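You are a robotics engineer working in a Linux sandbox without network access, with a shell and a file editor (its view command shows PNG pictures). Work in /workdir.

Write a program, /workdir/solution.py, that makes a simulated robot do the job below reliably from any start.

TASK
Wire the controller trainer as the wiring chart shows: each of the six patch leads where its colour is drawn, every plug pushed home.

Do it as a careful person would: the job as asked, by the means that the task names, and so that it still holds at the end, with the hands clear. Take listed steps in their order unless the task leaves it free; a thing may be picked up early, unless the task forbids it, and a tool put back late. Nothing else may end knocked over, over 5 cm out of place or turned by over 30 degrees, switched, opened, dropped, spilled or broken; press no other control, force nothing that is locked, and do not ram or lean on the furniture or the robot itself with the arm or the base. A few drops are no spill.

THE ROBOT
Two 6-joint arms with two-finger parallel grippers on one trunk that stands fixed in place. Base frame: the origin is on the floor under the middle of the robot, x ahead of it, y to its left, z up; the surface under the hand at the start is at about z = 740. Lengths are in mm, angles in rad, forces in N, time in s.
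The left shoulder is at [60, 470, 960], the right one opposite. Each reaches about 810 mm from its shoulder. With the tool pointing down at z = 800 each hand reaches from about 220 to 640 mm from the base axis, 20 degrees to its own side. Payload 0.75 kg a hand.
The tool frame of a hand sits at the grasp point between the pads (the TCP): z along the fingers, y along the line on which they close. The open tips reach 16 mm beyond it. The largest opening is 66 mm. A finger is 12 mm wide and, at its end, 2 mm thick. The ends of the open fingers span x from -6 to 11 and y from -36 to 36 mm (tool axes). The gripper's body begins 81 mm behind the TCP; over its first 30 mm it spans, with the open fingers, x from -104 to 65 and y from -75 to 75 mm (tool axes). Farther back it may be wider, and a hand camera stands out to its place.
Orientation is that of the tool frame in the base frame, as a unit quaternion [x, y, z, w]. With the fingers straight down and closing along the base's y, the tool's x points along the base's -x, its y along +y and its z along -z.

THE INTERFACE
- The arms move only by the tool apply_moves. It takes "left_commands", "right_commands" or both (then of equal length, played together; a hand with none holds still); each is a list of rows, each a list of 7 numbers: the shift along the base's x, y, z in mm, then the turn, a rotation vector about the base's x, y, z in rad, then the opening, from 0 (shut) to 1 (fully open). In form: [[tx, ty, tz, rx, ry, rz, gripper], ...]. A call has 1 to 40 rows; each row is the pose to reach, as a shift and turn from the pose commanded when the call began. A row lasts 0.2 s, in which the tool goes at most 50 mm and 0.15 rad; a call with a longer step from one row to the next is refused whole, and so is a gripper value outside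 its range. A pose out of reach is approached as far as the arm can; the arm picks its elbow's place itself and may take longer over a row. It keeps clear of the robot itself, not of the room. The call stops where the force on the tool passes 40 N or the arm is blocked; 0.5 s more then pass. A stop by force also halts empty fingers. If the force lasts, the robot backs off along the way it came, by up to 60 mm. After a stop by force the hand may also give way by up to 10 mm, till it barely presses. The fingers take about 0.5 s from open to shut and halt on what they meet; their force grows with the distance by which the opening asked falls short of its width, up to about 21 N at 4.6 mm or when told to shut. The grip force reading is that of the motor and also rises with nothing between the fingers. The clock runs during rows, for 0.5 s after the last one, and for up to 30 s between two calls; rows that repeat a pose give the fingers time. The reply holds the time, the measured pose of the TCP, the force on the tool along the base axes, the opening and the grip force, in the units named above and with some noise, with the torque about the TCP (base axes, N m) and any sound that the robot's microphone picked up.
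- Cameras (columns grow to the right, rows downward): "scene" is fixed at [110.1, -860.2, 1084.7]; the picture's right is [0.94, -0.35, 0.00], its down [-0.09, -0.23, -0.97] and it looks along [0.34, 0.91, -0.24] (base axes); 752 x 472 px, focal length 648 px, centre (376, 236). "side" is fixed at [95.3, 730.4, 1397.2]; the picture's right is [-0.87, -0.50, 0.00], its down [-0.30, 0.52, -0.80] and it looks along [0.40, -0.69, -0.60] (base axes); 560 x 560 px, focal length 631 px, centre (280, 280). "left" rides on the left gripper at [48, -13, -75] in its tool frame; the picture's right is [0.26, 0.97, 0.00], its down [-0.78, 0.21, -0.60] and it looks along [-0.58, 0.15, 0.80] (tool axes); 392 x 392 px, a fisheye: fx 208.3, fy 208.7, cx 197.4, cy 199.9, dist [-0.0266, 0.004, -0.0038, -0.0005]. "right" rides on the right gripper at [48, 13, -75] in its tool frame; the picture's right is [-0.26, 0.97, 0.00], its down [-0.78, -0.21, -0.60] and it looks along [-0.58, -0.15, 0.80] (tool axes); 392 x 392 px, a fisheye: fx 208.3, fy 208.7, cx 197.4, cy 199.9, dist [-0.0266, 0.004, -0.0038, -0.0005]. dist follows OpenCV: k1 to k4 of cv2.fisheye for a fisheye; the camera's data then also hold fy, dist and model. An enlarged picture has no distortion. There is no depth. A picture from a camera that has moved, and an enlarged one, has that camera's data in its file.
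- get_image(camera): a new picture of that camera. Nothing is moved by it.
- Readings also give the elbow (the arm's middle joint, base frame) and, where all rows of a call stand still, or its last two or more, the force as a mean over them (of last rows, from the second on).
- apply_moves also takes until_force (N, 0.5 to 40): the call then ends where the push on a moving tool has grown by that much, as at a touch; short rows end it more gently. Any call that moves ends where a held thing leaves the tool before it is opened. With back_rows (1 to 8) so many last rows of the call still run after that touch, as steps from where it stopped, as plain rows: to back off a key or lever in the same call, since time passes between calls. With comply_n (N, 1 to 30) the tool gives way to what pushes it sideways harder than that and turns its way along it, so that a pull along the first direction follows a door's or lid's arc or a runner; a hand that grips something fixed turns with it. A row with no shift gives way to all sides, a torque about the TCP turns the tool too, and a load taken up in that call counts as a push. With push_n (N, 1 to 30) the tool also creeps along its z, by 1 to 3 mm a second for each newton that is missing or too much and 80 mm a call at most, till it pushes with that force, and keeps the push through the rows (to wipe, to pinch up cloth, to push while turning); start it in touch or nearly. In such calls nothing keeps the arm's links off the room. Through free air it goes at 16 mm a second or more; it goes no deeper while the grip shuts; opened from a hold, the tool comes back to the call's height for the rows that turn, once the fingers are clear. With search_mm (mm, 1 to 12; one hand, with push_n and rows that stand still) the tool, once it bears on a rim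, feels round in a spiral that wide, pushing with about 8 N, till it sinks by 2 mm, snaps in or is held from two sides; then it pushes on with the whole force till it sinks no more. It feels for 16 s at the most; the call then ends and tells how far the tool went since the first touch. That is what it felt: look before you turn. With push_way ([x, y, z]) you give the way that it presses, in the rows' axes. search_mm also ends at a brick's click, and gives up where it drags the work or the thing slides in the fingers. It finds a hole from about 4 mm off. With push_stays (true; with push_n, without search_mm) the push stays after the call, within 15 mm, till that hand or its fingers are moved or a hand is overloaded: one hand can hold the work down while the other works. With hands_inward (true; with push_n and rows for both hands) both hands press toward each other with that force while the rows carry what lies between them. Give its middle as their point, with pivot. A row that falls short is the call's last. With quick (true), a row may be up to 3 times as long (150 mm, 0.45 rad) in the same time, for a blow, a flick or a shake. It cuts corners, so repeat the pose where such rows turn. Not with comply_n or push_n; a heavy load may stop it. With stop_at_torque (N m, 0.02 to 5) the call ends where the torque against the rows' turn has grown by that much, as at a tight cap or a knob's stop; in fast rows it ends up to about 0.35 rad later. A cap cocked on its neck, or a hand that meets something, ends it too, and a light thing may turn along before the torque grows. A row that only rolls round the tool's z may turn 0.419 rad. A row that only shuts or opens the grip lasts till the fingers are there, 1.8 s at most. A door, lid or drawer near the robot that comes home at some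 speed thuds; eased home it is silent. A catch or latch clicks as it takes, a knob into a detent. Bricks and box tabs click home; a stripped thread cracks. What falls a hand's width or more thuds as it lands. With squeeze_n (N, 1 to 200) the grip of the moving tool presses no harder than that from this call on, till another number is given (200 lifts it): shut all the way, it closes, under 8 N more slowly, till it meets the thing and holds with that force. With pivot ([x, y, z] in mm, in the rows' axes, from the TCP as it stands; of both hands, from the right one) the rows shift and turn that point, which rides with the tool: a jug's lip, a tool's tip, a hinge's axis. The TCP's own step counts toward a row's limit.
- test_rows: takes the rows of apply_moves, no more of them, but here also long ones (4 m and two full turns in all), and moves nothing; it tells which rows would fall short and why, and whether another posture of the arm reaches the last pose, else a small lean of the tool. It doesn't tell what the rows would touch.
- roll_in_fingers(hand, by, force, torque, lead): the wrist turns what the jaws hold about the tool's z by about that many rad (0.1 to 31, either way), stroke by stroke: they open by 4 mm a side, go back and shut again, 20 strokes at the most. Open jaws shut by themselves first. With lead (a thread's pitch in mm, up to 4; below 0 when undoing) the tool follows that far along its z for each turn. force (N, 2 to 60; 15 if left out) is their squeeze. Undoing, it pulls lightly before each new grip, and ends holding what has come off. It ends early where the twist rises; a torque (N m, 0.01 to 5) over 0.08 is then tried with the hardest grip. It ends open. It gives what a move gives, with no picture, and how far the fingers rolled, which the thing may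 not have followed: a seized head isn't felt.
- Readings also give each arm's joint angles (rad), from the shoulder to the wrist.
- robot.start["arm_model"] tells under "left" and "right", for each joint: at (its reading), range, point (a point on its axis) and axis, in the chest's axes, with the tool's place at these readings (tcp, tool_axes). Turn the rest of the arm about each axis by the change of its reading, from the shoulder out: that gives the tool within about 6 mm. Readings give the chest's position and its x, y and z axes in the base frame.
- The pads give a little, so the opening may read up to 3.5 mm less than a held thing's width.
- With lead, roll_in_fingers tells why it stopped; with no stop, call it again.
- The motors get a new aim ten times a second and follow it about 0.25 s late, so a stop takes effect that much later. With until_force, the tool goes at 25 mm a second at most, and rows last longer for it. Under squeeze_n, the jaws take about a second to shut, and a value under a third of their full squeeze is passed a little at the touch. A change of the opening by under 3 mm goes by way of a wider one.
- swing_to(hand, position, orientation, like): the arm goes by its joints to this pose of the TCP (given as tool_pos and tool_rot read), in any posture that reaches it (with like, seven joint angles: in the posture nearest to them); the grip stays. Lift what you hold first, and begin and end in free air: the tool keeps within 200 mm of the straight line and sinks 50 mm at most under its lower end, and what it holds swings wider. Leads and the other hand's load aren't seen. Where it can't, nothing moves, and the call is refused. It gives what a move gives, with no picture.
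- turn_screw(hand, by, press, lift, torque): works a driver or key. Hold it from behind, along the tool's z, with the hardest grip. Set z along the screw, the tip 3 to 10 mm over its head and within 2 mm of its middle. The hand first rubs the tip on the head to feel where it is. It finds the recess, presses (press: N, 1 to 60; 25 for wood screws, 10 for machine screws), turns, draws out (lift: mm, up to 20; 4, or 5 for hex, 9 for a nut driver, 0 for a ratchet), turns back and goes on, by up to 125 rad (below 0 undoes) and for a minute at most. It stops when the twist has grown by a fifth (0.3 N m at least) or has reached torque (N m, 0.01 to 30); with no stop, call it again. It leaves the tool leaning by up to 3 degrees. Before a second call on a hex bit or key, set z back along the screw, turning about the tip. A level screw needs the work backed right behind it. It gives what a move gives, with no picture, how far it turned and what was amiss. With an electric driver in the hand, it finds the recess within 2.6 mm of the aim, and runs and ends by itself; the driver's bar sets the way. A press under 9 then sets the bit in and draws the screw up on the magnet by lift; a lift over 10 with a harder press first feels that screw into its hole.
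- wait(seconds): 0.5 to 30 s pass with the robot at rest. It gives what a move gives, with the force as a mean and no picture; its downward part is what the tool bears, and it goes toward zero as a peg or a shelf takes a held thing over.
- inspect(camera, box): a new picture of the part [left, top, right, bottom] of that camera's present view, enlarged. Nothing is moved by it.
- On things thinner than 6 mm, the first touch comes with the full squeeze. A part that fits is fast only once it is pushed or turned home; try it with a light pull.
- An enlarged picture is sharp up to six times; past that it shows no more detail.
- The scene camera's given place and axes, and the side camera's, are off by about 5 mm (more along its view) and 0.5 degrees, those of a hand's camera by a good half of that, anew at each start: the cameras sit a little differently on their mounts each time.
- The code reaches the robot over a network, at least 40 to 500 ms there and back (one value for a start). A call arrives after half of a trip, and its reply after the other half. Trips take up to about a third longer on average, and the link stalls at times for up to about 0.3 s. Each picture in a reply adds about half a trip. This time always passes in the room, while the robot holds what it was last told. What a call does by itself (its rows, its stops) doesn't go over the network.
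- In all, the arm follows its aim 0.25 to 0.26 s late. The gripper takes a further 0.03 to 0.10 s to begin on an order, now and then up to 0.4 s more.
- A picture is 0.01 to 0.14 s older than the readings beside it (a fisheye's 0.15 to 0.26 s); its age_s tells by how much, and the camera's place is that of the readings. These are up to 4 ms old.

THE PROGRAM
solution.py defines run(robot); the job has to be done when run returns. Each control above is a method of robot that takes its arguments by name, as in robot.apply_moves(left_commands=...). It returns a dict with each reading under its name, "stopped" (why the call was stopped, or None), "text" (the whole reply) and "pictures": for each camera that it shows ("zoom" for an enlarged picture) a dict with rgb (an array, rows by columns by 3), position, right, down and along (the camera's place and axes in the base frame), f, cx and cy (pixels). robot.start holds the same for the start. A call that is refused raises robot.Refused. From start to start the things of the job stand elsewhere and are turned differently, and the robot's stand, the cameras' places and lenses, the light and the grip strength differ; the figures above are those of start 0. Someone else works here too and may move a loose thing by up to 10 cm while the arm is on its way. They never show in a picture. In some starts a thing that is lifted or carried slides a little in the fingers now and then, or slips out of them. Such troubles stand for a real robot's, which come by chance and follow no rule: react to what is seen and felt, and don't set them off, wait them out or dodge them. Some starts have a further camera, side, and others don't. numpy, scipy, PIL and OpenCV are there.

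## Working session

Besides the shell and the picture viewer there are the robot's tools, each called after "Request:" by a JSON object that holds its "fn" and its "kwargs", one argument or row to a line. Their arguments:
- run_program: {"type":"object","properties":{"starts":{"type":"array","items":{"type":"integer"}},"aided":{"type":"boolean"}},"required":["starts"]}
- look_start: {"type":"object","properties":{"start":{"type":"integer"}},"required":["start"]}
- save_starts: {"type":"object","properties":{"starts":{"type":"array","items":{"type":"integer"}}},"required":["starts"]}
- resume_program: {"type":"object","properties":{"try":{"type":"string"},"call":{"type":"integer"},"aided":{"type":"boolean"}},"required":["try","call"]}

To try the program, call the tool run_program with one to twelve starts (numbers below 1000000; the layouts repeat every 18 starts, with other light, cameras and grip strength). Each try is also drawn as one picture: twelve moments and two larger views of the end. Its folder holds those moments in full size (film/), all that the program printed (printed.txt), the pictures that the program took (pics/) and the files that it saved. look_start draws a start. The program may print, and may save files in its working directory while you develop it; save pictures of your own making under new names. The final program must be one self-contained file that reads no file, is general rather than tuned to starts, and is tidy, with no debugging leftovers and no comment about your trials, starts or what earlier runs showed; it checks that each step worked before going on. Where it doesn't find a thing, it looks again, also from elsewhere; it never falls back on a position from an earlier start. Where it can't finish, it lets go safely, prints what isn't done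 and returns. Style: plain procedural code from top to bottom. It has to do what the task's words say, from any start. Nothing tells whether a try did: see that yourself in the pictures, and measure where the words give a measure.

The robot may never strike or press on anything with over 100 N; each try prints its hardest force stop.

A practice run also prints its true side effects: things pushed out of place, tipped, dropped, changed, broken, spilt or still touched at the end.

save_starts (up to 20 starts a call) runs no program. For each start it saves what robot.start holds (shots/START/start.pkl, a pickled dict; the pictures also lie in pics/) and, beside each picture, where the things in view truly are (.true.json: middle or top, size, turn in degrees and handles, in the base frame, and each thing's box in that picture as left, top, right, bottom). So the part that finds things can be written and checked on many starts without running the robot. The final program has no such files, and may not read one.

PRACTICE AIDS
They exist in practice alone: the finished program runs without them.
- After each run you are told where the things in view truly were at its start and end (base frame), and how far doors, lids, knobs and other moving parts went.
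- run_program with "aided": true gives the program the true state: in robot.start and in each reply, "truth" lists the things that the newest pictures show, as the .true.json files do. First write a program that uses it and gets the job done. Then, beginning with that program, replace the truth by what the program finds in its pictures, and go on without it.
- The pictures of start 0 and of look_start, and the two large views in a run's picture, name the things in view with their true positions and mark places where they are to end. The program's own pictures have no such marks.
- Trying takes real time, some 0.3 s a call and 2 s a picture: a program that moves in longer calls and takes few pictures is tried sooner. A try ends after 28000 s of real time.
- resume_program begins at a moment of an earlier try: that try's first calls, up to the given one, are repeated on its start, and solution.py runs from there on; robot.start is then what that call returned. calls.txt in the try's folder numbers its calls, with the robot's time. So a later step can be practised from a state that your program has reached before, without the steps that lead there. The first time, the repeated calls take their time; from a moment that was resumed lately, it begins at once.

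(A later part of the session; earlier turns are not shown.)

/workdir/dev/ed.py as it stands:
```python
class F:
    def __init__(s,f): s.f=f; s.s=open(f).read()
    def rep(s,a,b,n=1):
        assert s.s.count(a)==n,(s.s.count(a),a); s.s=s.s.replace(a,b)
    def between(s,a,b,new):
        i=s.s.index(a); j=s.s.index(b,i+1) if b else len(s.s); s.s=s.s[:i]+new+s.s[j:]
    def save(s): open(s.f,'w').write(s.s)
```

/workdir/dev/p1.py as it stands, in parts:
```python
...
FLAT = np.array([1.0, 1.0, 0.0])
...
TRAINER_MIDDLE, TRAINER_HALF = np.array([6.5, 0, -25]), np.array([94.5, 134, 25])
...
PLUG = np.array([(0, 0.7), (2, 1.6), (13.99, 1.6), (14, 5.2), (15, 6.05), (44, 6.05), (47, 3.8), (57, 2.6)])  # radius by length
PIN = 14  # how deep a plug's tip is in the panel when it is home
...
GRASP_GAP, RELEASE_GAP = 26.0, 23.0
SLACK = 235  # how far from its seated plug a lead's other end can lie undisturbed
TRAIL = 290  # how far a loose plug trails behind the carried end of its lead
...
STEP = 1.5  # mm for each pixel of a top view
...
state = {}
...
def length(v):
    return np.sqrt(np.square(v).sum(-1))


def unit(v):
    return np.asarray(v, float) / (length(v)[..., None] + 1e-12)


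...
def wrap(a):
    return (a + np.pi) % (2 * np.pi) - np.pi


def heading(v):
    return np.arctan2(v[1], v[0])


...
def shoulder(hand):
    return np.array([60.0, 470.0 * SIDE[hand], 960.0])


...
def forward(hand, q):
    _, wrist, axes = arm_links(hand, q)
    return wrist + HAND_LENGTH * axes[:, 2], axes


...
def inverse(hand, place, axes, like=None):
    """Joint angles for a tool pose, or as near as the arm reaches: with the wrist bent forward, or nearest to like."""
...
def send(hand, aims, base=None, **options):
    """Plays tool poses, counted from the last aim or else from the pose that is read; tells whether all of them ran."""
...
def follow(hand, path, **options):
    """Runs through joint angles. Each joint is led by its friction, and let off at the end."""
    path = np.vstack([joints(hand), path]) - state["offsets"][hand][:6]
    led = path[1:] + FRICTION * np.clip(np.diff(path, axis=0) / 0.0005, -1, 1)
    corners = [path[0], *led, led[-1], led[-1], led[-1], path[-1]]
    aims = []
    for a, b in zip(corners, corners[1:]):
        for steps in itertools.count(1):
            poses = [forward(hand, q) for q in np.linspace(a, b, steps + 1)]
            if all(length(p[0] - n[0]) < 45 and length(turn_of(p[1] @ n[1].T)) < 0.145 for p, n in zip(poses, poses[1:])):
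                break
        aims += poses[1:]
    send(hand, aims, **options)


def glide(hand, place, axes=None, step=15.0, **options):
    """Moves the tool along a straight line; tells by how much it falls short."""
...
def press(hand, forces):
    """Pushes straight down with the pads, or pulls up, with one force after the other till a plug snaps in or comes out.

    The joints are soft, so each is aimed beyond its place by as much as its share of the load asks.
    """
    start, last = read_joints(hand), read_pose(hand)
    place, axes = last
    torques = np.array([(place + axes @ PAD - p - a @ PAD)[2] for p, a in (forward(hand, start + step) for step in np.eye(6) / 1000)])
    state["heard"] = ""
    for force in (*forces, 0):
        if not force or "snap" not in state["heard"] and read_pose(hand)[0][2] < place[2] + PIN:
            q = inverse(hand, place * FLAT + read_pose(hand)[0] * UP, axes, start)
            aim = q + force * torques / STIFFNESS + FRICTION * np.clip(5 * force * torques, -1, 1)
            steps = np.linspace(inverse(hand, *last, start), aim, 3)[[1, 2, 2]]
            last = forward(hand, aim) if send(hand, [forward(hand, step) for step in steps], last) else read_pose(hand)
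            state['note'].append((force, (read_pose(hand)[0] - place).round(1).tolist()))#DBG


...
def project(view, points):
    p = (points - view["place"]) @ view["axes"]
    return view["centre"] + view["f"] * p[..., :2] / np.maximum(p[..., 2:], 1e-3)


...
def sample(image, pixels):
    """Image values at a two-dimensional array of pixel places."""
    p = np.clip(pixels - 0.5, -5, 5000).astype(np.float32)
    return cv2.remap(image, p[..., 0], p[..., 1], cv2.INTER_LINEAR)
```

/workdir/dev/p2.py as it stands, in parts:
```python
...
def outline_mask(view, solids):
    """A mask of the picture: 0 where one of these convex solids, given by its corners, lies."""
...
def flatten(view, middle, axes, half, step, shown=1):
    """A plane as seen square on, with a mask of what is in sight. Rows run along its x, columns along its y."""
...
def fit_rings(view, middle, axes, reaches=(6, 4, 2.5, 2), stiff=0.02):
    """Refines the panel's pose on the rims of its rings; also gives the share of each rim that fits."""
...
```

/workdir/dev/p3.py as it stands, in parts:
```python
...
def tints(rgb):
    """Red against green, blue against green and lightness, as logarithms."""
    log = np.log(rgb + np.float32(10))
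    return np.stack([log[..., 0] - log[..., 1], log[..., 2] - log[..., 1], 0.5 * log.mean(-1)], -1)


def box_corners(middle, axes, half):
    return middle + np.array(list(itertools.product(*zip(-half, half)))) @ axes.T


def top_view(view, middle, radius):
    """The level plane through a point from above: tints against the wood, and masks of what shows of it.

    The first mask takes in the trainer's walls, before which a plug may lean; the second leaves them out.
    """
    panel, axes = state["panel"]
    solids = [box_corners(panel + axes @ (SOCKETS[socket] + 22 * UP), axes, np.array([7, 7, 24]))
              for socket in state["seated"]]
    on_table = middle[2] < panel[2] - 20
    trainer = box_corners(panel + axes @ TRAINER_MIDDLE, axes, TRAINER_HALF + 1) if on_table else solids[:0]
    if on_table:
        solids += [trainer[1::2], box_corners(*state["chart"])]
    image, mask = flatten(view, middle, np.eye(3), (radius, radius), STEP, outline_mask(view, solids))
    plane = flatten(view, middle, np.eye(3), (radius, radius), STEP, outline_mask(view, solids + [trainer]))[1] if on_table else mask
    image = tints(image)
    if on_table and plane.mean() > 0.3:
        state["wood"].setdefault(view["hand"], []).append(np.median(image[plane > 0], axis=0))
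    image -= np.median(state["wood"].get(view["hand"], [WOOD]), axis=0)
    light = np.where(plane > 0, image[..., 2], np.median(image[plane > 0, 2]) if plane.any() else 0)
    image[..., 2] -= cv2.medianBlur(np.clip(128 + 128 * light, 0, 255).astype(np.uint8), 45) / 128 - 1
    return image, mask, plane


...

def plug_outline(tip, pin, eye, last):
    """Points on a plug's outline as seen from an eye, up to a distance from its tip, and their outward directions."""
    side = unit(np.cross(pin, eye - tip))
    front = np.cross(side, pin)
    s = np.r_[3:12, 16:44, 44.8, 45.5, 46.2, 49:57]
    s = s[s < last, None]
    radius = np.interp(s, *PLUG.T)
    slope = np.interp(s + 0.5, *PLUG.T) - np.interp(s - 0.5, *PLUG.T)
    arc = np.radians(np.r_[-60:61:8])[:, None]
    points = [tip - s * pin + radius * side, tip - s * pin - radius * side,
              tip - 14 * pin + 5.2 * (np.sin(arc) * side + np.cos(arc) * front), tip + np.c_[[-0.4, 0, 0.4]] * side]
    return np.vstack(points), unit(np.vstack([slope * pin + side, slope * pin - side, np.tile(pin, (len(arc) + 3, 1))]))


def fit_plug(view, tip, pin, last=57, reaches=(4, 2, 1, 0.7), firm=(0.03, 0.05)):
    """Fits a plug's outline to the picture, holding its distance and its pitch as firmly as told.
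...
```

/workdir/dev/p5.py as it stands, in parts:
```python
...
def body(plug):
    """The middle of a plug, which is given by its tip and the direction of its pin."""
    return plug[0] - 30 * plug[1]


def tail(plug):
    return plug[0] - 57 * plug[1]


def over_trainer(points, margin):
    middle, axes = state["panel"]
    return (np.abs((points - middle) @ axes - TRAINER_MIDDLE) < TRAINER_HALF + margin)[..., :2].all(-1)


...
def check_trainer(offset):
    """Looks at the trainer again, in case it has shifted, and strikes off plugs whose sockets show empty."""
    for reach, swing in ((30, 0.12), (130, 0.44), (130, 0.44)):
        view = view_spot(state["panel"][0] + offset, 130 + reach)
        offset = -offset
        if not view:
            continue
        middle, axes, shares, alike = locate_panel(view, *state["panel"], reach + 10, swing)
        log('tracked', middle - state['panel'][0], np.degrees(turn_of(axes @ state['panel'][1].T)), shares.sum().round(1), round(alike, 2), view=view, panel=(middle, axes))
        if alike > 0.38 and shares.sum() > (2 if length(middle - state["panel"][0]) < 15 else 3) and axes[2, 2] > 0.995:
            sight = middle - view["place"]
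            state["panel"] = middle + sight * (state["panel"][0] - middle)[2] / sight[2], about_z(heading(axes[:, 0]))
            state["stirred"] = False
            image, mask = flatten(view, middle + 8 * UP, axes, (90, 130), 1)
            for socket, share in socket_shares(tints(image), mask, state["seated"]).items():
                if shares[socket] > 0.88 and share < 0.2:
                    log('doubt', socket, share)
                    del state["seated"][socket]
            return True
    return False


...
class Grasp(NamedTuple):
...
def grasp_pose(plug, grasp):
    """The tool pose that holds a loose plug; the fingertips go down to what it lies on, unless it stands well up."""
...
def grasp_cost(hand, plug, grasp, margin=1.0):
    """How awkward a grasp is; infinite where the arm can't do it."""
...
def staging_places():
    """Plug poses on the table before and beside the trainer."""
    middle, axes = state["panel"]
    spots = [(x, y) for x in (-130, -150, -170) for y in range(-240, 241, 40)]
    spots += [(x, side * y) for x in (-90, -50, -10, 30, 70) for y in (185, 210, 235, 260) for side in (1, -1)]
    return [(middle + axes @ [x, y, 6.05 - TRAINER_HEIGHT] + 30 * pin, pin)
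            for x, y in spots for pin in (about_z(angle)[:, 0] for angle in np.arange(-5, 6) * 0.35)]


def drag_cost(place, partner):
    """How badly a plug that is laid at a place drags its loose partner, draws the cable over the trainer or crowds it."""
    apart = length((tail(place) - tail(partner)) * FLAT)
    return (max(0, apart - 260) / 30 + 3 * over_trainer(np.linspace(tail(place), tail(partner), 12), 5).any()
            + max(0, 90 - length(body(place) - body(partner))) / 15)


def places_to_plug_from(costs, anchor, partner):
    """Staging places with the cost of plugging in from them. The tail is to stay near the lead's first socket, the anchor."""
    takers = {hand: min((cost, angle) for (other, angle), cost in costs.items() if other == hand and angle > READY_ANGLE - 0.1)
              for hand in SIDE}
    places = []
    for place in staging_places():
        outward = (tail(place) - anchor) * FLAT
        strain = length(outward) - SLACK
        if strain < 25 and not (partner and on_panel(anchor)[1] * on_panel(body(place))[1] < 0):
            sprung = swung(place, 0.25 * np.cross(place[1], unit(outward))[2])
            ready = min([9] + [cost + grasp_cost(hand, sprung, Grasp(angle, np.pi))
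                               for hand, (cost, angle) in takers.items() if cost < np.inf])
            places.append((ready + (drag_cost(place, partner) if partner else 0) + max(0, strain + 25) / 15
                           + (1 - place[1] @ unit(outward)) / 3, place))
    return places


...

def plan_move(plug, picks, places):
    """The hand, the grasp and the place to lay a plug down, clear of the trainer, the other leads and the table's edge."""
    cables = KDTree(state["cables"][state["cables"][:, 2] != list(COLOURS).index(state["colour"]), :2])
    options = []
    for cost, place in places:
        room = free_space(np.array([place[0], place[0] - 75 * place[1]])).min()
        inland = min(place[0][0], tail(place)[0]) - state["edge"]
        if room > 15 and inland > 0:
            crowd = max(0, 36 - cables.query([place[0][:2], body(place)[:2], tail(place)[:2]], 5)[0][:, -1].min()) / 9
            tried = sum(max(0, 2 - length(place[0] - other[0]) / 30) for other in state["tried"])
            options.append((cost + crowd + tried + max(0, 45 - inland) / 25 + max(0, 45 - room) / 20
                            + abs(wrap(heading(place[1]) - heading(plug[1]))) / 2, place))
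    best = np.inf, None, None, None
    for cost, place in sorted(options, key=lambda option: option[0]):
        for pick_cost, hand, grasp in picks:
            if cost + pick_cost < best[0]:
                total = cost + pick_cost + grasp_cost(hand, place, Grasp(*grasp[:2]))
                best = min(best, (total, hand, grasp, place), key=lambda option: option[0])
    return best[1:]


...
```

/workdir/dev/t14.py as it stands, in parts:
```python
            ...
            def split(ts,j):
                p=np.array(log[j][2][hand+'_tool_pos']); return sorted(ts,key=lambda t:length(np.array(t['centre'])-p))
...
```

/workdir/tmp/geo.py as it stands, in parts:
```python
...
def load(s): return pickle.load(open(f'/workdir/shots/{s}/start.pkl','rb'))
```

View /workdir/tmp/a.png

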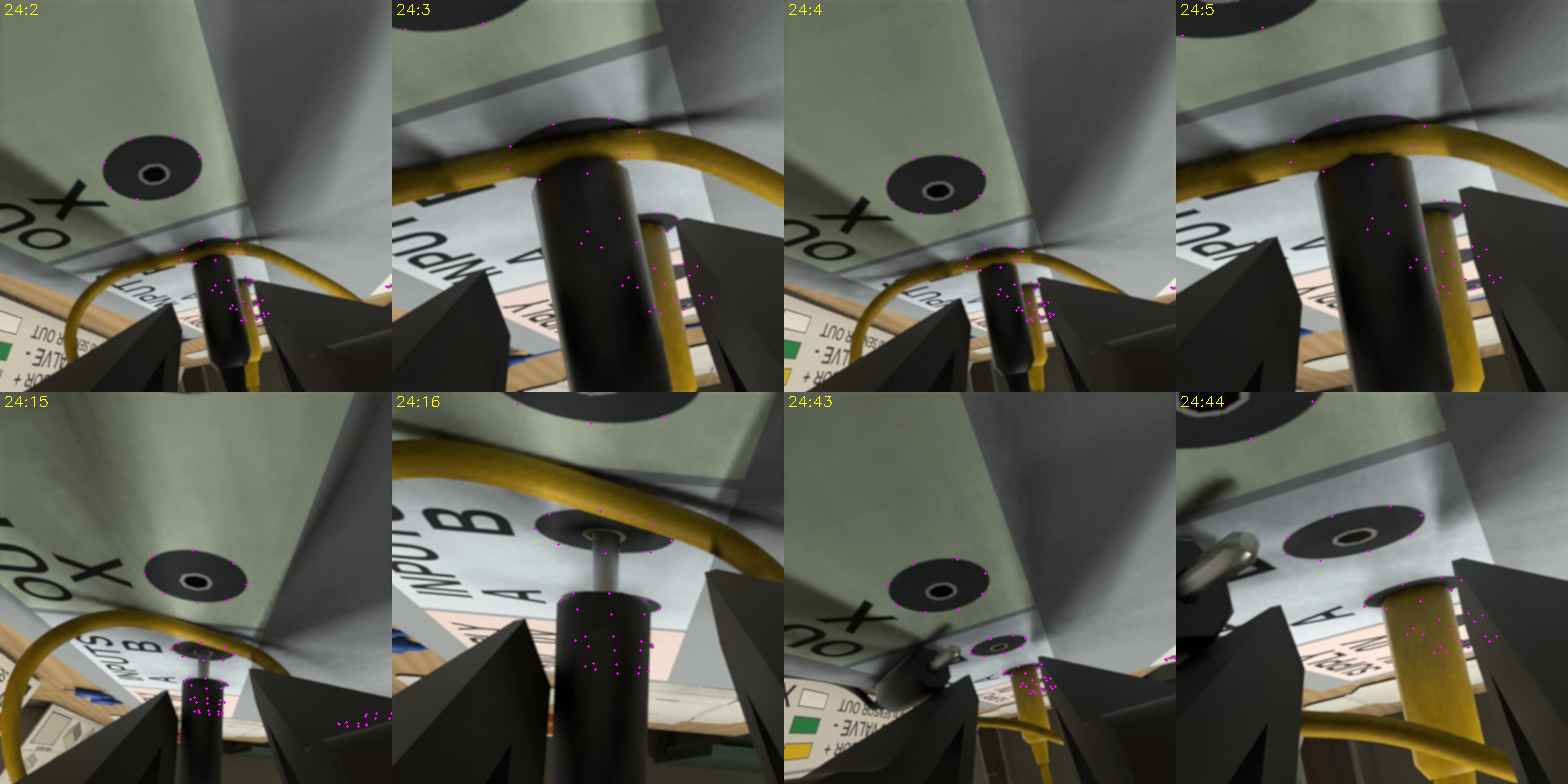

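```bash
cd /workdir/dev; cat > t16.py <<'E'
import pickle,glob,sys,collections
for f in sorted(glob.glob(f'/workdir/runs/{sys.argv[1]}_start*/calls.pkl')):
    s,L=pickle.load(open(f,'rb')); c=collections.Counter(r.get('heard') for _,_,r in L if r.get('heard'))
    print(f.split('/')[-2],dict(c),[(i,round(r['time_s'])) for i,(_,_,r) in enumerate(L) if 'pop' in (r.get('heard') or '')])
E
python t16.py 019; cat t14.py; cat v13.py; cat t12.py
```

```text
019_start18 {'snap': 12} []
019_start20 {'snap': 12} []
019_start22 {'snap': 12} []
019_start24 {'snap': 13, 'pop': 1} [(226, 506)]
019_start27 {'snap': 12} []
019_start28 {'snap': 13, 'pop': 1} [(844, 1552)]
019_start30 {'snap': 12} []
019_start31 {'snap': 10, 'thud, thud': 1} []
019_start32 {'snap': 9} []
019_start33 {'snap': 12} []
019_start34 {'snap': 8, 'thud, thud': 1} []
019_start35 {'snap': 13, 'pop': 1} [(443, 847)]
import sys,pickle,glob,re
from p1 import *
np.set_printoptions(precision=0,suppress=True,linewidth=220)
for d in sorted(glob.glob(f'/workdir/runs/{sys.argv[1]}_start*')):
    st,log=pickle.load(open(d+'/calls.pkl','rb'))
    L=open(d+'/log.txt').read().split('\n'); g=None; mv=None; out=[]
    for k,l in enumerate(L):
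        n=re.match(r'\[(\d+)',l)
        if not n: continue
        n=int(n.group(1))
        if '] move' in l: mv=l
        if '] grip' in l: g=n
        if '] laid' in l and g and mv:
            hand='left' if 'move left' in mv else 'right'
            col=next(x for x in L[k:] if '=====' in x).split()[3] if any('=====' in x for x in L[k:]) else None
            if col in(None,'white'): continue
            def P(j): return [t for t in log[j][2].get('truth',[]) if t['name']==col+' plug']
            a,b,c=P(g-1),P(n-1),P(n+1)
            if len(a)<2 or len(b)<2 or len(c)<2: continue
            def split(ts,j):
                p=np.array(log[j][2][hand+'_tool_pos']); return sorted(ts,key=lambda t:length(np.array(t['centre'])-p))
            a,b,c=split(a,g-1),split(b,n-1),split(c,n-1)
            # yaw travelled
            tot=0
            for j in range(g,n):
                name,kw,r=log[j]
                if hand+'_commands' in kw:
                    A=Rotation.from_quat(log[j-1][2][hand+'_tool_rot']).as_matrix() if hand+'_tool_rot' in log[j-1][2] else A
                    hs=[heading(A[:,1])]+[heading((turn(row[3:6])@A)[:,1]) for row in kw[hand+'_commands']]
                    tot+=np.degrees(np.unwrap(hs)[-1]-hs[0])
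            S=lambda ts:np.degrees(heading(np.array(ts[0]['centre'])-ts[1]['centre']))
            w0=(a[0]['yaw']-S(a)+180)%360-180; w1=w0+tot-((S(b)-S(a)+180)%360-180)
            F=max(length(np.array(log[j][2][hand+'_ft_force'])*FLAT) for j in range(g+1,n) if hand+'_ft_force' in log[j][2])
            if a[1]['centre'][2]>790: print(d[-2:],col,g,'yaw',a[0]['yaw'],b[0]['yaw'],c[0]['yaw'],'rot',round(tot),'w',round(w0),round(w1),'spring',(c[0]['yaw']-b[0]['yaw']+180)%360-180,'F',round(F),'d',round(length(np.array(b[0]['centre'])-b[1]['centre'])),re.findall(r'-?\d+',mv.split('move')[1])[:2])
            g=None
import p6,p5,p1,sys,glob
from p6 import *
from v3 import truth
from fake import Fake
import pickle,time
np.set_printoptions(precision=0,suppress=True,linewidth=170)
W={'red': [0, 6], 'blue': [1, 9], 'yellow': [2, 8], 'black': [3, 7], 'white': [4, 11], 'green': [5, 10]}
out=[]
def find(c,n):
    view_spot(body(state['loose'][c][0]),170); return state['loose'][c]
p6.find_plugs=find; p5.look=lambda h,p:None; p5.note_cables=lambda *a:None
p6.confirm_plug=lambda h,c,p,k=False:p
p6.see_held=lambda h,held,k:held; p6.see_socket=lambda *a:True; p6.check_trainer=lambda o:True
p6.width=lambda h: state['gap'][h] or 11
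def press(h,f): p1.press(h,[1]); state['heard']='snap' if f[0]>0 else 'pop'
p6.press=press
def logger(*a,**k):
    n=[x for x in state['note'] if isinstance(x,str)]; state['note'].clear(); out.extend(x.replace('joint path ','JP') for x in n)
    if a[0]=='move': out.append(f'M{a[1][0]}{a[2][0]:.0f}>{on_panel(a[3])[:2].round().astype(int).tolist()}@{a[4]:.0f}v{len(a[5])}'.replace(' ','') if a[1] else 'M-')
    if a[0]=='bearing': out.append(f'={a[2]}{a[1][0]}({a[3]}@{a[4]:.0f})')
    if a[0] in('tow','trouble','lost','regrasp None','unplug'): out.append(a[0])
class R(Fake):
    Refused=KeyError
    def read(s): return dict(Fake.read(s),left_ft_force=[0,0,0],right_ft_force=[0,0,0])
    def apply_moves(s,**kw):
        for k,rows in kw.items():
            r=np.vstack([np.zeros(7),rows]); assert length(np.diff(r[:,:3],axis=0)).max()<50 and max(length(turn_of(turn(b[3:6])@turn(a[3:6]).T)) for a,b in zip(r,r[1:]))<.15
        return Fake.apply_moves(s,**kw)
    def __getattr__(s,n): return lambda *a,**k:None
for s in map(int,sys.argv[1:]):
    views,st=pickle.load(open(f'/workdir/runs/012_start{s}/views.pkl','rb')); rb=R(pickle.load(open(f'/workdir/shots/{s}/start.pkl','rb'))); begin(rb); state.update({k:st[k] for k in('panel','offsets','pattern')}); state.update(logger=logger,reading=rb.read(),edge=max(st['panel'][0][0]-200,185))
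    m,a=locate_chart(views[5]); state['chart']=(m+a@CHART_MIDDLE,a,CHART_HALF); state['loose']={}
    for v in views:
        if v['axes'][2,2]<-.6:
            d=rays(v,np.array([196.,196])); note_cables(v,v['place']+d*(744-v['place'][2])/d[2],190)
    for t in truth(s):
        pin=about_z(np.radians(t['yaw']+90))[:,0]; state['loose'].setdefault(t['name'].split()[0],[]).append((np.array(t['centre'])+28.5*pin,pin))
    state['loose']['white']=[(p[0]+[20,-100,0],p[1]) for p in state['loose']['red']]
    t=time.time(); print('start',s,st['panel'][0],round(np.degrees(heading(st['panel'][1][:,0]))),len(state['cables']))
    for c in ('yellow','black','blue','white','red','green'):
        out.clear(); wire(c,W[c]); state['cables']=state['cables'][state['cables'][:,2]!=list(COLOURS).index(c)]
        print('  ',c,' '.join(out),'' if all(x in state['seated'] for x in W[c]) else 'FAIL')
    out.clear(); del state['seated'][10]; state['picks']={}; start_over(W['green']); print('   undo',' '.join(out))
    print('  ',round(time.time()-t),'s cpu',round(rb.rows*.2),'s rows')
import sys,pickle,glob,re
from p1 import *
np.set_printoptions(precision=0,suppress=True,linewidth=220)
for d in sorted(glob.glob(f'/workdir/runs/{sys.argv[1]}_start*')):
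    st,log=pickle.load(open(d+'/calls.pkl','rb'))
    print('==',d[-2:]); hist={}
    for i,(name,kw,r) in enumerate(log):
        for t in r.get('truth',[]):
            if t['name'].endswith('plug') and t['tilt']<12 and 800<t['centre'][2]<813:
                key=next((k for k in hist if k[0]==t['name'] and np.hypot(k[1]-t['centre'][0],k[2]-t['centre'][1])<15),(t['name'],*t['centre'][:2]))
                h=hist.setdefault(key,[]); z=int(t['centre'][2])
                if not h or h[-1][1]!=z: h.append((i+1,z))
    snaps=[i+1 for i,(n,k,r) in enumerate(log) if 'snap' in r.get('heard','')]
    for k,h in hist.items():
        if h[-1][1]>805 or len(h)>4: print(' ',k[0],h[:14],'snap',min(snaps,key=lambda s:abs(s-h[0][0])))
```

```bash
cd /workdir/dev; cat > h1.py <<'E'
import pickle,sys
from p3 import *
np.set_printoptions(precision=2,suppress=True,linewidth=220)
def prof(view,panel,socket):
    place,normal=panel[0]+panel[1]@SOCKETS[socket],panel[1][:,2]
    share,tip,pin=fit_plug(view,place-PIN*normal,-normal,last=44,reaches=(2,1,0.7),firm=(2,2))
    tip=tip+pin*((place-tip)@normal/(pin@normal)+PIN)
    eye=view['place']; side=unit(np.cross(pin,eye-tip)); front=np.cross(side,pin)
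    s=np.linspace(44.4,46.6,7)[:,None]; r=np.interp(s,*PLUG.T)
    arc=np.radians(np.r_[-60:61:8])[:,None]
    H=np.arange(-1,10,.25)
    out=[]
    for P,N in ((tip-s*pin+r*side,unit(side-.75*pin)),(tip-s*pin-r*side,unit(-side-.75*pin)),(tip-14*pin+5.2*(np.sin(arc)*side+np.cos(arc)*front),pin)):
        Q=P[None]-H[:,None,None]*pin
        a,b=(sample(view['tints'],project(view,Q+d*N)) for d in (-.3,.3))
        out.append(length(a-b).mean(1))
    return share,tip,pin,H,np.array(out)
if __name__=='__main__':
  ims=[]
  for k in (2,4,15):
    view,_,panel=pickle.load(open(f'/workdir/runs/020_start24/dbg/{k:03d}.pkl','rb'))
    state.update(pickle.load(open('/workdir/runs/019_start24/state_236.pkl','rb')))
    m,a,sh=fit_rings(view,*panel,reaches=(3,2,1.5),stiff=.05)
    share,tip,pin,H,o=prof(view,(m,a),3); print(k,share,tip-m-a@SOCKETS[3],pin,sh,view['place']-m-a@SOCKETS[3]); print(H[::2]); print(o[:,::2])
    im=cv2.resize(np.uint8(255*(view['rgb'][...,::-1]/255)**.55),None,fx=2,fy=2,interpolation=cv2.INTER_CUBIC)
    for p in project(view,plug_outline(tip,pin,view['place'],57)[0]): cv2.circle(im,tuple((2*p).astype(int)),1,(255,0,255),-1)
    ims.append(im[380:,200:700])
  cv2.imwrite('/workdir/tmp/a.png',np.hstack(ims))
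E
python h1.py
```

```text
2 0.6271692745376956 [ -0.35  -0.43 -14.  ] [-0. -0. -1.] [0.   0.   0.06 0.44 1.   0.   0.   0.   0.   0.   0.   0.  ] [  -8.56 -101.27   41.14]
[-1.  -0.5  0.   0.5  1.   1.5  2.   2.5  3.   3.5  4.   4.5  5.   5.5  6.   6.5  7.   7.5  8.   8.5  9.   9.5]
[[0.15 0.15 0.14 0.14 0.14 0.17 0.25 0.39 0.54 0.57 0.44 0.29 0.24 0.15 0.08 0.07 0.06 0.05 0.05 0.05 0.05 0.05]
 [0.26 0.24 0.22 0.2  0.2  0.25 0.36 0.46 0.42 0.22 0.12 0.19 0.14 0.08 0.04 0.03 0.03 0.02 0.02 0.02 0.02 0.02]
 [0.35 0.19 0.22 0.25 0.22 0.18 0.11 0.12 0.27 0.35 0.2  0.08 0.05 0.04 0.02 0.02 0.02 0.02 0.02 0.02 0.01 0.01]]
4 0.578520625889047 [ -0.48  -0.29 -14.  ] [-0.01  0.   -1.  ] [0.   0.   0.03 0.31 1.   0.   0.   0.   0.   0.   0.   0.  ] [ -10.06 -100.58   36.9 ]
[-1.  -0.5  0.   0.5  1.   1.5  2.   2.5  3.   3.5  4.   4.5  5.   5.5  6.   6.5  7.   7.5  8.   8.5  9.   9.5]
[[0.15 0.15 0.16 0.19 0.27 0.4  0.52 0.51 0.39 0.28 0.22 0.12 0.06 0.04 0.04 0.05 0.06 0.08 0.08 0.07 0.2  0.49]
 [0.19 0.18 0.19 0.21 0.27 0.38 0.39 0.24 0.08 0.14 0.11 0.04 0.02 0.03 0.02 0.02 0.02 0.36 1.07 1.1  1.07 1.09]
 [0.39 0.21 0.23 0.25 0.24 0.21 0.15 0.14 0.33 0.36 0.16 0.07 0.04 0.02 0.02 0.02 0.02 0.02 0.02 0.02 0.01 0.01]]
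15 0.5839598997493735 [ -0.25   0.02 -13.99] [ 0.03  0.   -1.  ] [0.16 0.12 0.5  0.59 1.   0.   0.   0.   0.   0.   0.   0.  ] [   3.41 -107.27   32.13]
[-1.  -0.5  0.   0.5  1.   1.5  2.   2.5  3.   3.5  4.   4.5  5.   5.5  6.   6.5  7.   7.5  8.   8.5  9.   9.5]
[[0.06 0.06 0.06 0.06 0.06 0.07 0.07 0.06 0.05 0.06 0.06 0.06 0.05 0.04 0.81 0.82 0.73 0.81 0.8  0.   0.   0.  ]
 [0.13 0.13 0.12 0.12 0.12 0.11 0.1  0.1  0.1  0.1  0.1  0.09 0.08 0.08 0.07 0.66 0.66 0.73 0.63 0.64 0.   0.  ]
 [0.23 0.29 0.42 0.27 0.18 0.14 0.13 0.24 0.38 0.38 0.18 0.06 0.04 0.03 0.02 0.01 0.02 0.03 0.1  0.43 0.79 0.42]]
```

View /workdir/tmp/a.png

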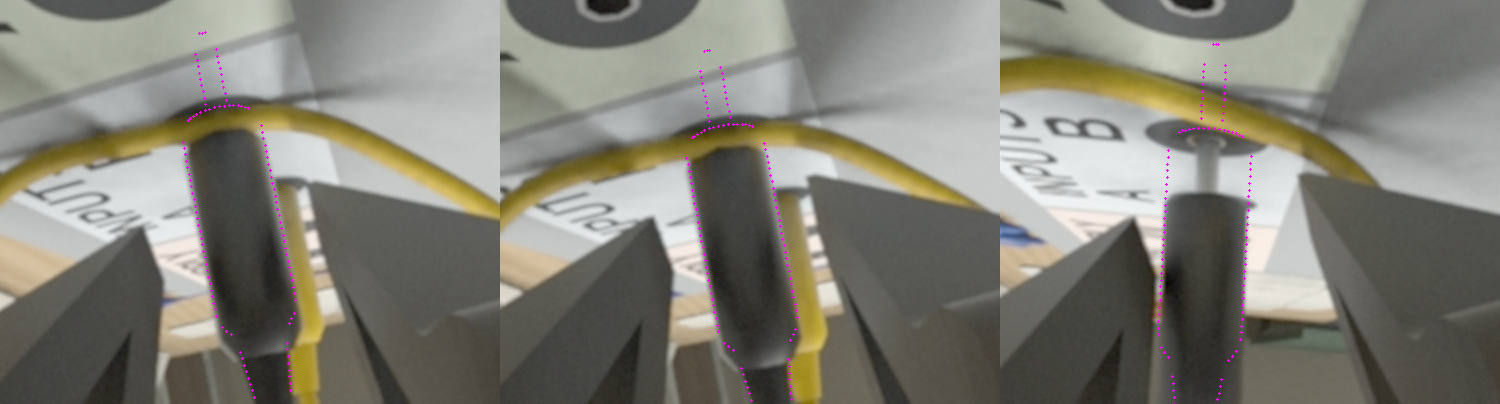

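```bash
cd /workdir/dev; cat > e21.py <<'E'
from ed import F
f=F('p1.py')
f.rep('''    send(hand, aims, **options)


def glide''','''    state["heard"] = ""
    send(hand, aims, **options)
    if "pop" in state["heard"]:
        state["loosened"] |= set(state["seated"])


def glide''')
f.save()

f=F('p3.py')
f.s+='''

def standing_height(view, place, normal):
    """How far a plug that stands in a socket is short of home, by the taper of its handle and by its shoulder."""
    _, tip, pin = fit_plug(view, place - PIN * normal, -normal, last=44, reaches=(2, 1, 0.7), firm=(2, 2))
    tip = tip + pin * ((place - tip) @ normal / (pin @ normal) + PIN)
    side, front = outline_axes(tip, pin, view["place"])
    s, heights = np.linspace(44.4, 46.6, 7)[:, None], np.arange(-0.75, 5, 0.25)
    edges = [(tip - s * pin + np.interp(s, *PLUG.T) * way, unit(way - 0.75 * pin)) for way in (side, -side)]
    score = 0
    for points, outward in [*edges, (shoulder_arc(tip, pin, side, front), pin)]:
        inner, outer = (project(view, points - heights[:, None, None] * pin + step * outward) for step in (-0.3, 0.3))
        change = length(sample(view["tints"], inner) - sample(view["tints"], outer)) * (sample(view["mask"], outer) > 0.99)
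        score = score + (change / (change + 0.3)).mean(1)
    return heights[score.argmax()]
'''
f.rep('''def plug_outline(tip, pin, eye, last):
    """Points on a plug's outline as seen from an eye, up to a distance from its tip, and their outward directions."""
    side = unit(np.cross(pin, eye - tip))
    front = np.cross(side, pin)
''','''def outline_axes(tip, pin, eye):
    """The directions from a plug's axis to its side and to its front, as seen from an eye."""
    side = unit(np.cross(pin, eye - tip))
    return side, np.cross(side, pin)


def shoulder_arc(tip, pin, side, front):
    """Points on the front of the edge with which a plug meets the panel."""
    angles = np.radians(np.r_[-60:61:8])[:, None]
    return tip - PIN * pin + 5.2 * (np.sin(angles) * side + np.cos(angles) * front)


def plug_outline(tip, pin, eye, last):
    """Points on a plug's outline as seen from an eye, up to a distance from its tip, and their outward directions."""
    side, front = outline_axes(tip, pin, eye)
''')
f.rep('''    arc = np.radians(np.r_[-60:61:8])[:, None]
    points = [tip - s * pin + radius * side, tip - s * pin - radius * side,
              tip - 14 * pin + 5.2 * (np.sin(arc) * side + np.cos(arc) * front), tip + np.c_[[-0.4, 0, 0.4]] * side]
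''','''    arc = shoulder_arc(tip, pin, side, front)
    points = [tip - s * pin + radius * side, tip - s * pin - radius * side, arc, tip + np.c_[[-0.4, 0, 0.4]] * side]
''')
f.rep('''    plane = flatten(view, middle, np.eye(3), (radius, radius), STEP, outline_mask(view, solids + [trainer]))[1] if on_table else mask
''','''    plane = mask
    if on_table:
        trainer = outline_mask(view, [trainer])
''') if False else None
f.between('''    on_table = middle[2] < panel[2] - 20''','''    image = tints(image)''','''    on_table, walls = middle[2] < panel[2] - 20, []
    if on_table:
        walls = [box_corners(panel + axes @ TRAINER_MIDDLE, axes, TRAINER_HALF + 1)]
        solids += [walls[0][1::2], box_corners(*state["chart"])]
    (image, mask), (_, plane) = (flatten(view, middle, np.eye(3), (radius, radius), STEP, outline_mask(view, hiding))
                                 for hiding in (solids, solids + walls))
''')
f.save()

f=F('p5.py')
f.rep("((30, 0.12), (130, 0.44), (130, 0.44))","((30, 0.12), (130, 0.44), (130, 0.88))")
f.rep('''for y in (185, 210, 235, 260) for side in (1, -1)]
''','''for y in (185, 210, 235, 260) for side in (1, -1)]
    spots += [(x, side * y) for x in (-10, 30, 70, 110) for y in (300, 340) for side in (1, -1)]
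''')
f.between('def drag_cost','def places_to_plug_from','''def drag_cost(place, partner):
    """How badly a plug that is laid at a place drags its loose partner, crowds it, or draws the cable over the trainer.

    The cable is stiff, so it also shoves the partner toward the place where the lead would lie straight.
    """
    apart = length((tail(place) - tail(partner)) * FLAT)
    shove = np.clip(0.7 * (tail(partner) - tail(place) + CABLE * place[1])[0], 0, max(0, CABLE + 50 - apart))
    return (max(0, apart - 260) / 30 + 3 * over_trainer(np.linspace(tail(place), tail(partner), 12), 5).any()
            + max(0, 90 - length(body(place) - body(partner))) / 15
            + np.clip(state["edge"] + 20 - body(partner)[0] + shove, 0, shove) / 15)


''')
f.rep('''def plan_move(plug, picks, places):''','''def twist(hand, first, last):
    """How far the hand turns about the vertical on its way from one tool pose to another."""
    path = np.linspace(inverse(hand, *first), inverse(hand, *last), 7)
    return abs(wrap(np.diff([heading(forward(hand, q)[1][:, 1]) for q in path])).sum())


def plan_move(plug, picks, places):''')
f.rep('''                total = cost + pick_cost + grasp_cost(hand, place, Grasp(*grasp[:2]))
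''','''                total = cost + pick_cost + grasp_cost(hand, place, Grasp(*grasp[:2]))
                if total < best[0]:
                    total += 4 * max(0, twist(hand, grasp_pose(plug, grasp), grasp_pose(place, Grasp(*grasp[:2]))) - 2)
''')
f.save()
f=F('p1.py')
f.rep('SLACK = 235 ','CABLE = 340  # the length of a lead between its plugs\nSLACK = 235 ')
f.save()
E
python e21.py; python t10.py 019 | head -60; cat t10.py
```

```text
== 18 [478.  15. 787.] 5.0
    red 605 [([ -31., -266.]), ([   5., -293.])] -> [([-163.,  -92.,  746.]), ([   9., -283.,  746.])] head 100.0
TOW red 629 [([-163.,  -92.]), ([   9., -283.])] -> [([-23., 233., 746.]), ([-110.,  206.,  746.])] head 0.0
    green 761 [([ 32., 263.]), ([ 58., 221.])] -> [([-176.,   26.,  746.]), ([ -1., 220., 746.])] head -100.0
TOW green 782 [([-176.,   26.]), ([ -1., 220.])] -> [([ -27., -237.,  746.]), ([-120., -316.,  746.])] head 0.0
== 20 [477. -21. 789.] 2.0
    red 569 [([-114., -290.]), ([ -70., -311.])] -> [([-169.,  -83.,  746.]), ([ -54., -303.,  746.])] head 100.0
TOW red 592 [([-169.,  -83.]), ([ -54., -303.])] -> [([-14., 199., 747.]), ([-111.,  216.,  746.])] head 0.0
    green 775 [([  7., 273.]), ([ 40., 251.])] -> [([-44., 225., 746.]), ([-172.,    3.,  746.])] head -80.0
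TOW green 800 [([-44., 225.]), ([-172.,    3.])] -> [([ -86., -316.,  746.]), ([ -44., -259.,  747.])] head -20.0
== 22 [391.  78. 792.] 4.0
    red 468 [([ -31., -272.]), ([ -14., -317.])] -> [([-111., -206.,  746.]), ([ -11., -318.,  746.])] head 100.0
TOW red 489 [([-111., -206.]), ([ -11., -318.])] -> [([ 52., 267., 746.]), ([-70., 232., 746.])] head 20.0
    green 614 [([-23., 305.]), ([ -9., 258.])] -> [([-83., 174., 746.]), ([-135., -130.,  746.])] head -40.0
TOW green 637 [([-83., 174.]), ([-135., -130.])] -> [([ -50., -232.,  746.]), ([ -27., -266.,  746.])] head -20.0
== 24 [401.  27. 789.] 5.0
    red 604 [([ 126., -275.]), ([ 146., -320.])] -> [([-141.,  -91.,  746.]), ([  51., -295.,  746.])] head 40.0
TOW red 627 [([-141.,  -91.]), ([  51., -295.])] -> [([ 51., 264., 746.]), ([-79., 228., 746.])] head 20.0
    green 751 [([130., 293.]), ([128., 244.])] -> [([ 36., 195., 746.]), ([-151.,   11.,  746.])] head -20.0
TOW green 778 [([ 36., 195.]), ([-151.,   11.])] -> [([ -65., -288.,  746.]), ([  88., -255.,  746.])] head 0.0
== 27 [398.  13. 789.] -4.0
    red 788 [([ -33., -251.]), ([   4., -283.])] -> [([-144.,   51.,  747.]), ([ -68., -199.,  746.])] head 20.0
TOW red 811 [([-144.,   51.]), ([ -68., -199.])] -> [([  1., 212., 747.]), ([-76., 198., 746.])] head -20.0
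    green 971 [([-11., 286.]), ([ 28., 262.])] -> [([-19., 272., 746.]), ([-122.,  132.,  746.])] head -100.0
TOW green 993 [([-19., 272.]), ([-122.,  132.])] -> [([ -82., -256.,  746.]), ([  55., -264.,  746.])] head 0.0
== 28 [446.  12. 789.] 0.0
    red 742 [([  32., -261.]), ([  62., -300.])] -> [([-168.,  -40.,  746.]), ([  18., -279.,  746.])] head 60.0
TOW red 765 [([-168.,  -40.]), ([  18., -279.])] -> [([ 24., 209., 746.]), ([-84., 268., 748.])] head -80.0
TOW red 847 [([ 50., 176.]), ([ 39., 109.])] -> [([  3., 222., 746.]), ([ 58., 268., 750.])] head 0.0
    green 1062 [([-48., 298.]), ([-16., 263.])] -> [([-120.,  192.,  746.]), ([-174., -158.,  746.])] head -80.0
TOW green 1090 [([-120.,  192.]), ([-174., -158.])] -> [([ -66., -223.,  746.]), ([  75., -248.,  751.])] head 0.0
== 30 [ 488. -138.  790.] -3.0
    red 869 [([  49., -270.]), ([  74., -313.])] -> [([-171.,  164.,  747.]), ([ -75., -154.,  746.])] head 80.0
TOW red 899 [([-171.,  164.]), ([ -75., -154.])] -> [([-34., 273., 747.]), ([-83., 286., 746.])] head 20.0
    green 1115 [([ 44., 227.]), ([ 79., 192.])] -> [([-177.,  169.,  748.]), ([ 48., 198., 746.])] head -80.0
TOW green 1143 [([-177.,  169.]), ([ 48., 198.])] -> [([ -48., -248.,  747.]), ([ -48., -435.,  746.])] head 100.0
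== 31 [490.  27. 789.] 7.0
    red 559 [([ -50., -260.]), ([ -30., -305.])] -> [([-161., -104.,  746.]), ([ -26., -302.,  746.])] head 100.0
TOW red 583 [([-161., -104.]), ([ -26., -302.])] -> [([-11., 233., 748.]), ([-58., 253., 746.])] head 0.0
    green 893 [([109., 279.]), ([146., 241.])] -> [([ 30., 256., 746.]), ([-179.,   16.,  746.])] head -80.0
TOW green 918 [([ 30., 256.]), ([-179.,   16.])] -> [([-287., -275.,    6.]), ([ -44., -246.,    8.])] head 0.0
== 32 [438. -93. 791.] 1.0
    red 562 [([  65., -220.]), ([ 153., -190.])] -> [([-141.,  130.,  746.]), ([125., -46., 762.])] head 80.0
TOW red 616 [([-141.,  130.]), ([125., -46.])] -> [([-92., 268., 746.]), ([ -7., 259., 746.])] head 60.0
    green 1130 [([ 88., 334.]), ([132., 311.])] -> [([ 73., 348., 746.]), ([-149.,  117.,  796.])] head -80.0
== 33 [410.  20. 789.] -8.0
    red 566 [([  52., -268.]), ([  77., -311.])] -> [([-145.,   25.,  747.]), ([ -69., -161.,  746.])] head 20.0
TOW red 592 [([-145.,   25.]), ([ -69., -161.])] -> [([107., 252., 746.]), ([-68., 213., 750.])] head 0.0
    green 715 [([-50., 277.]), ([ -4., 256.])] -> [([-63., 291., 746.]), ([-132.,   98.,  746.])] head -100.0
TOW green 739 [([-63., 291.]), ([-132.,   98.])] -> [([-106., -294.,  746.]), ([  45., -269.,  746.])] head -20.0
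== 34 [407.  33. 790.] -0.0
    red 576 [([ 175., -217.]), ([ 212., -250.])] -> [([-130., -162.,  746.]), ([ 164., -261.,  746.])] head 100.0
TOW red 603 [([-130., -162.]), ([ 164., -261.])] -> [([-61., 256., 746.]), ([-226.,  228.,  508.])] head 40.0
TOW red 653 [([-61., 256.]), ([-226.,  228.])] -> [([-262.,  259.,    6.]), ([-234.,  235.,    9.])] head -20.0
    green 1042 [([ 98., 300.]), ([110., 252.])] -> [([-154.,   -4.,  749.]), ([ 37., 217., 746.])] head -40.0
TOW green 1065 [([-154.,   -4.]), ([ 37., 217.])] -> [([  32., -259.,  746.]), ([ -74., -185.,  746.])] head -20.0
== 35 [466.  22. 790.] 4.0
    red 695 [([  67., -274.]), ([  95., -315.])] -> [([-161.,  -89.,  746.]), ([  81., -307.,  746.])] head 100.0
TOW red 720 [([-161.,  -89.]), ([  81., -307.])] -> [([ 14., 270., 746.]), ([-82., 209., 746.])] head 20.0
    green 927 [([ 46., 257.]), ([ 84., 232.])] -> [([ 33., 264., 746.]), ([-155.,   60.,  748.])] head -100.0
import sys,pickle,glob,re
from p1 import *
np.set_printoptions(precision=0,suppress=True,linewidth=220)
for d in sorted(glob.glob(f'/workdir/runs/{sys.argv[1]}_start*')):
    st,log=pickle.load(open(d+'/calls.pkl','rb'))
    S=pickle.load(open(sorted(glob.glob(d+'/state_*.pkl'),key=lambda f:int(f.split('_')[-1][:-4]))[0],'rb'))
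    m,ax=S['panel']; print('==',d[-2:],m,np.degrees(heading(ax[:,0])).round())
    L=open(d+'/log.txt').read().split('\n'); tow=False; mv=None
    for l in L:
        n=re.match(r'\[(\d+)',l)
        if not n: continue
        n=int(n.group(1))
        if '] tow' in l: tow=True
        if '] move' in l: mv=n; ml=l
        if '=====' in l:
            col=l.split()[3]
            if mv and col in('red','green') and 'None' not in ml:
                def P(k):
                    while not log[k][2].get('truth'): k-=1
                    return [np.array(t['centre'])-m*FLAT for t in log[k][2]['truth'] if t['name']==col+' plug']
                a,b=P(mv-1),P(n-1)
                v=re.findall(r'-?\d+\.?\d*',ml.split('move')[1])
                if all(p[2]<780 for p in a) or tow: print('TOW' if tow else '   ',col,mv,[p[:2] for p in a].__repr__().replace('array',''),'->',[p for p in b].__repr__().replace('array',''),'head',v[7])
            mv=None; tow=False
```

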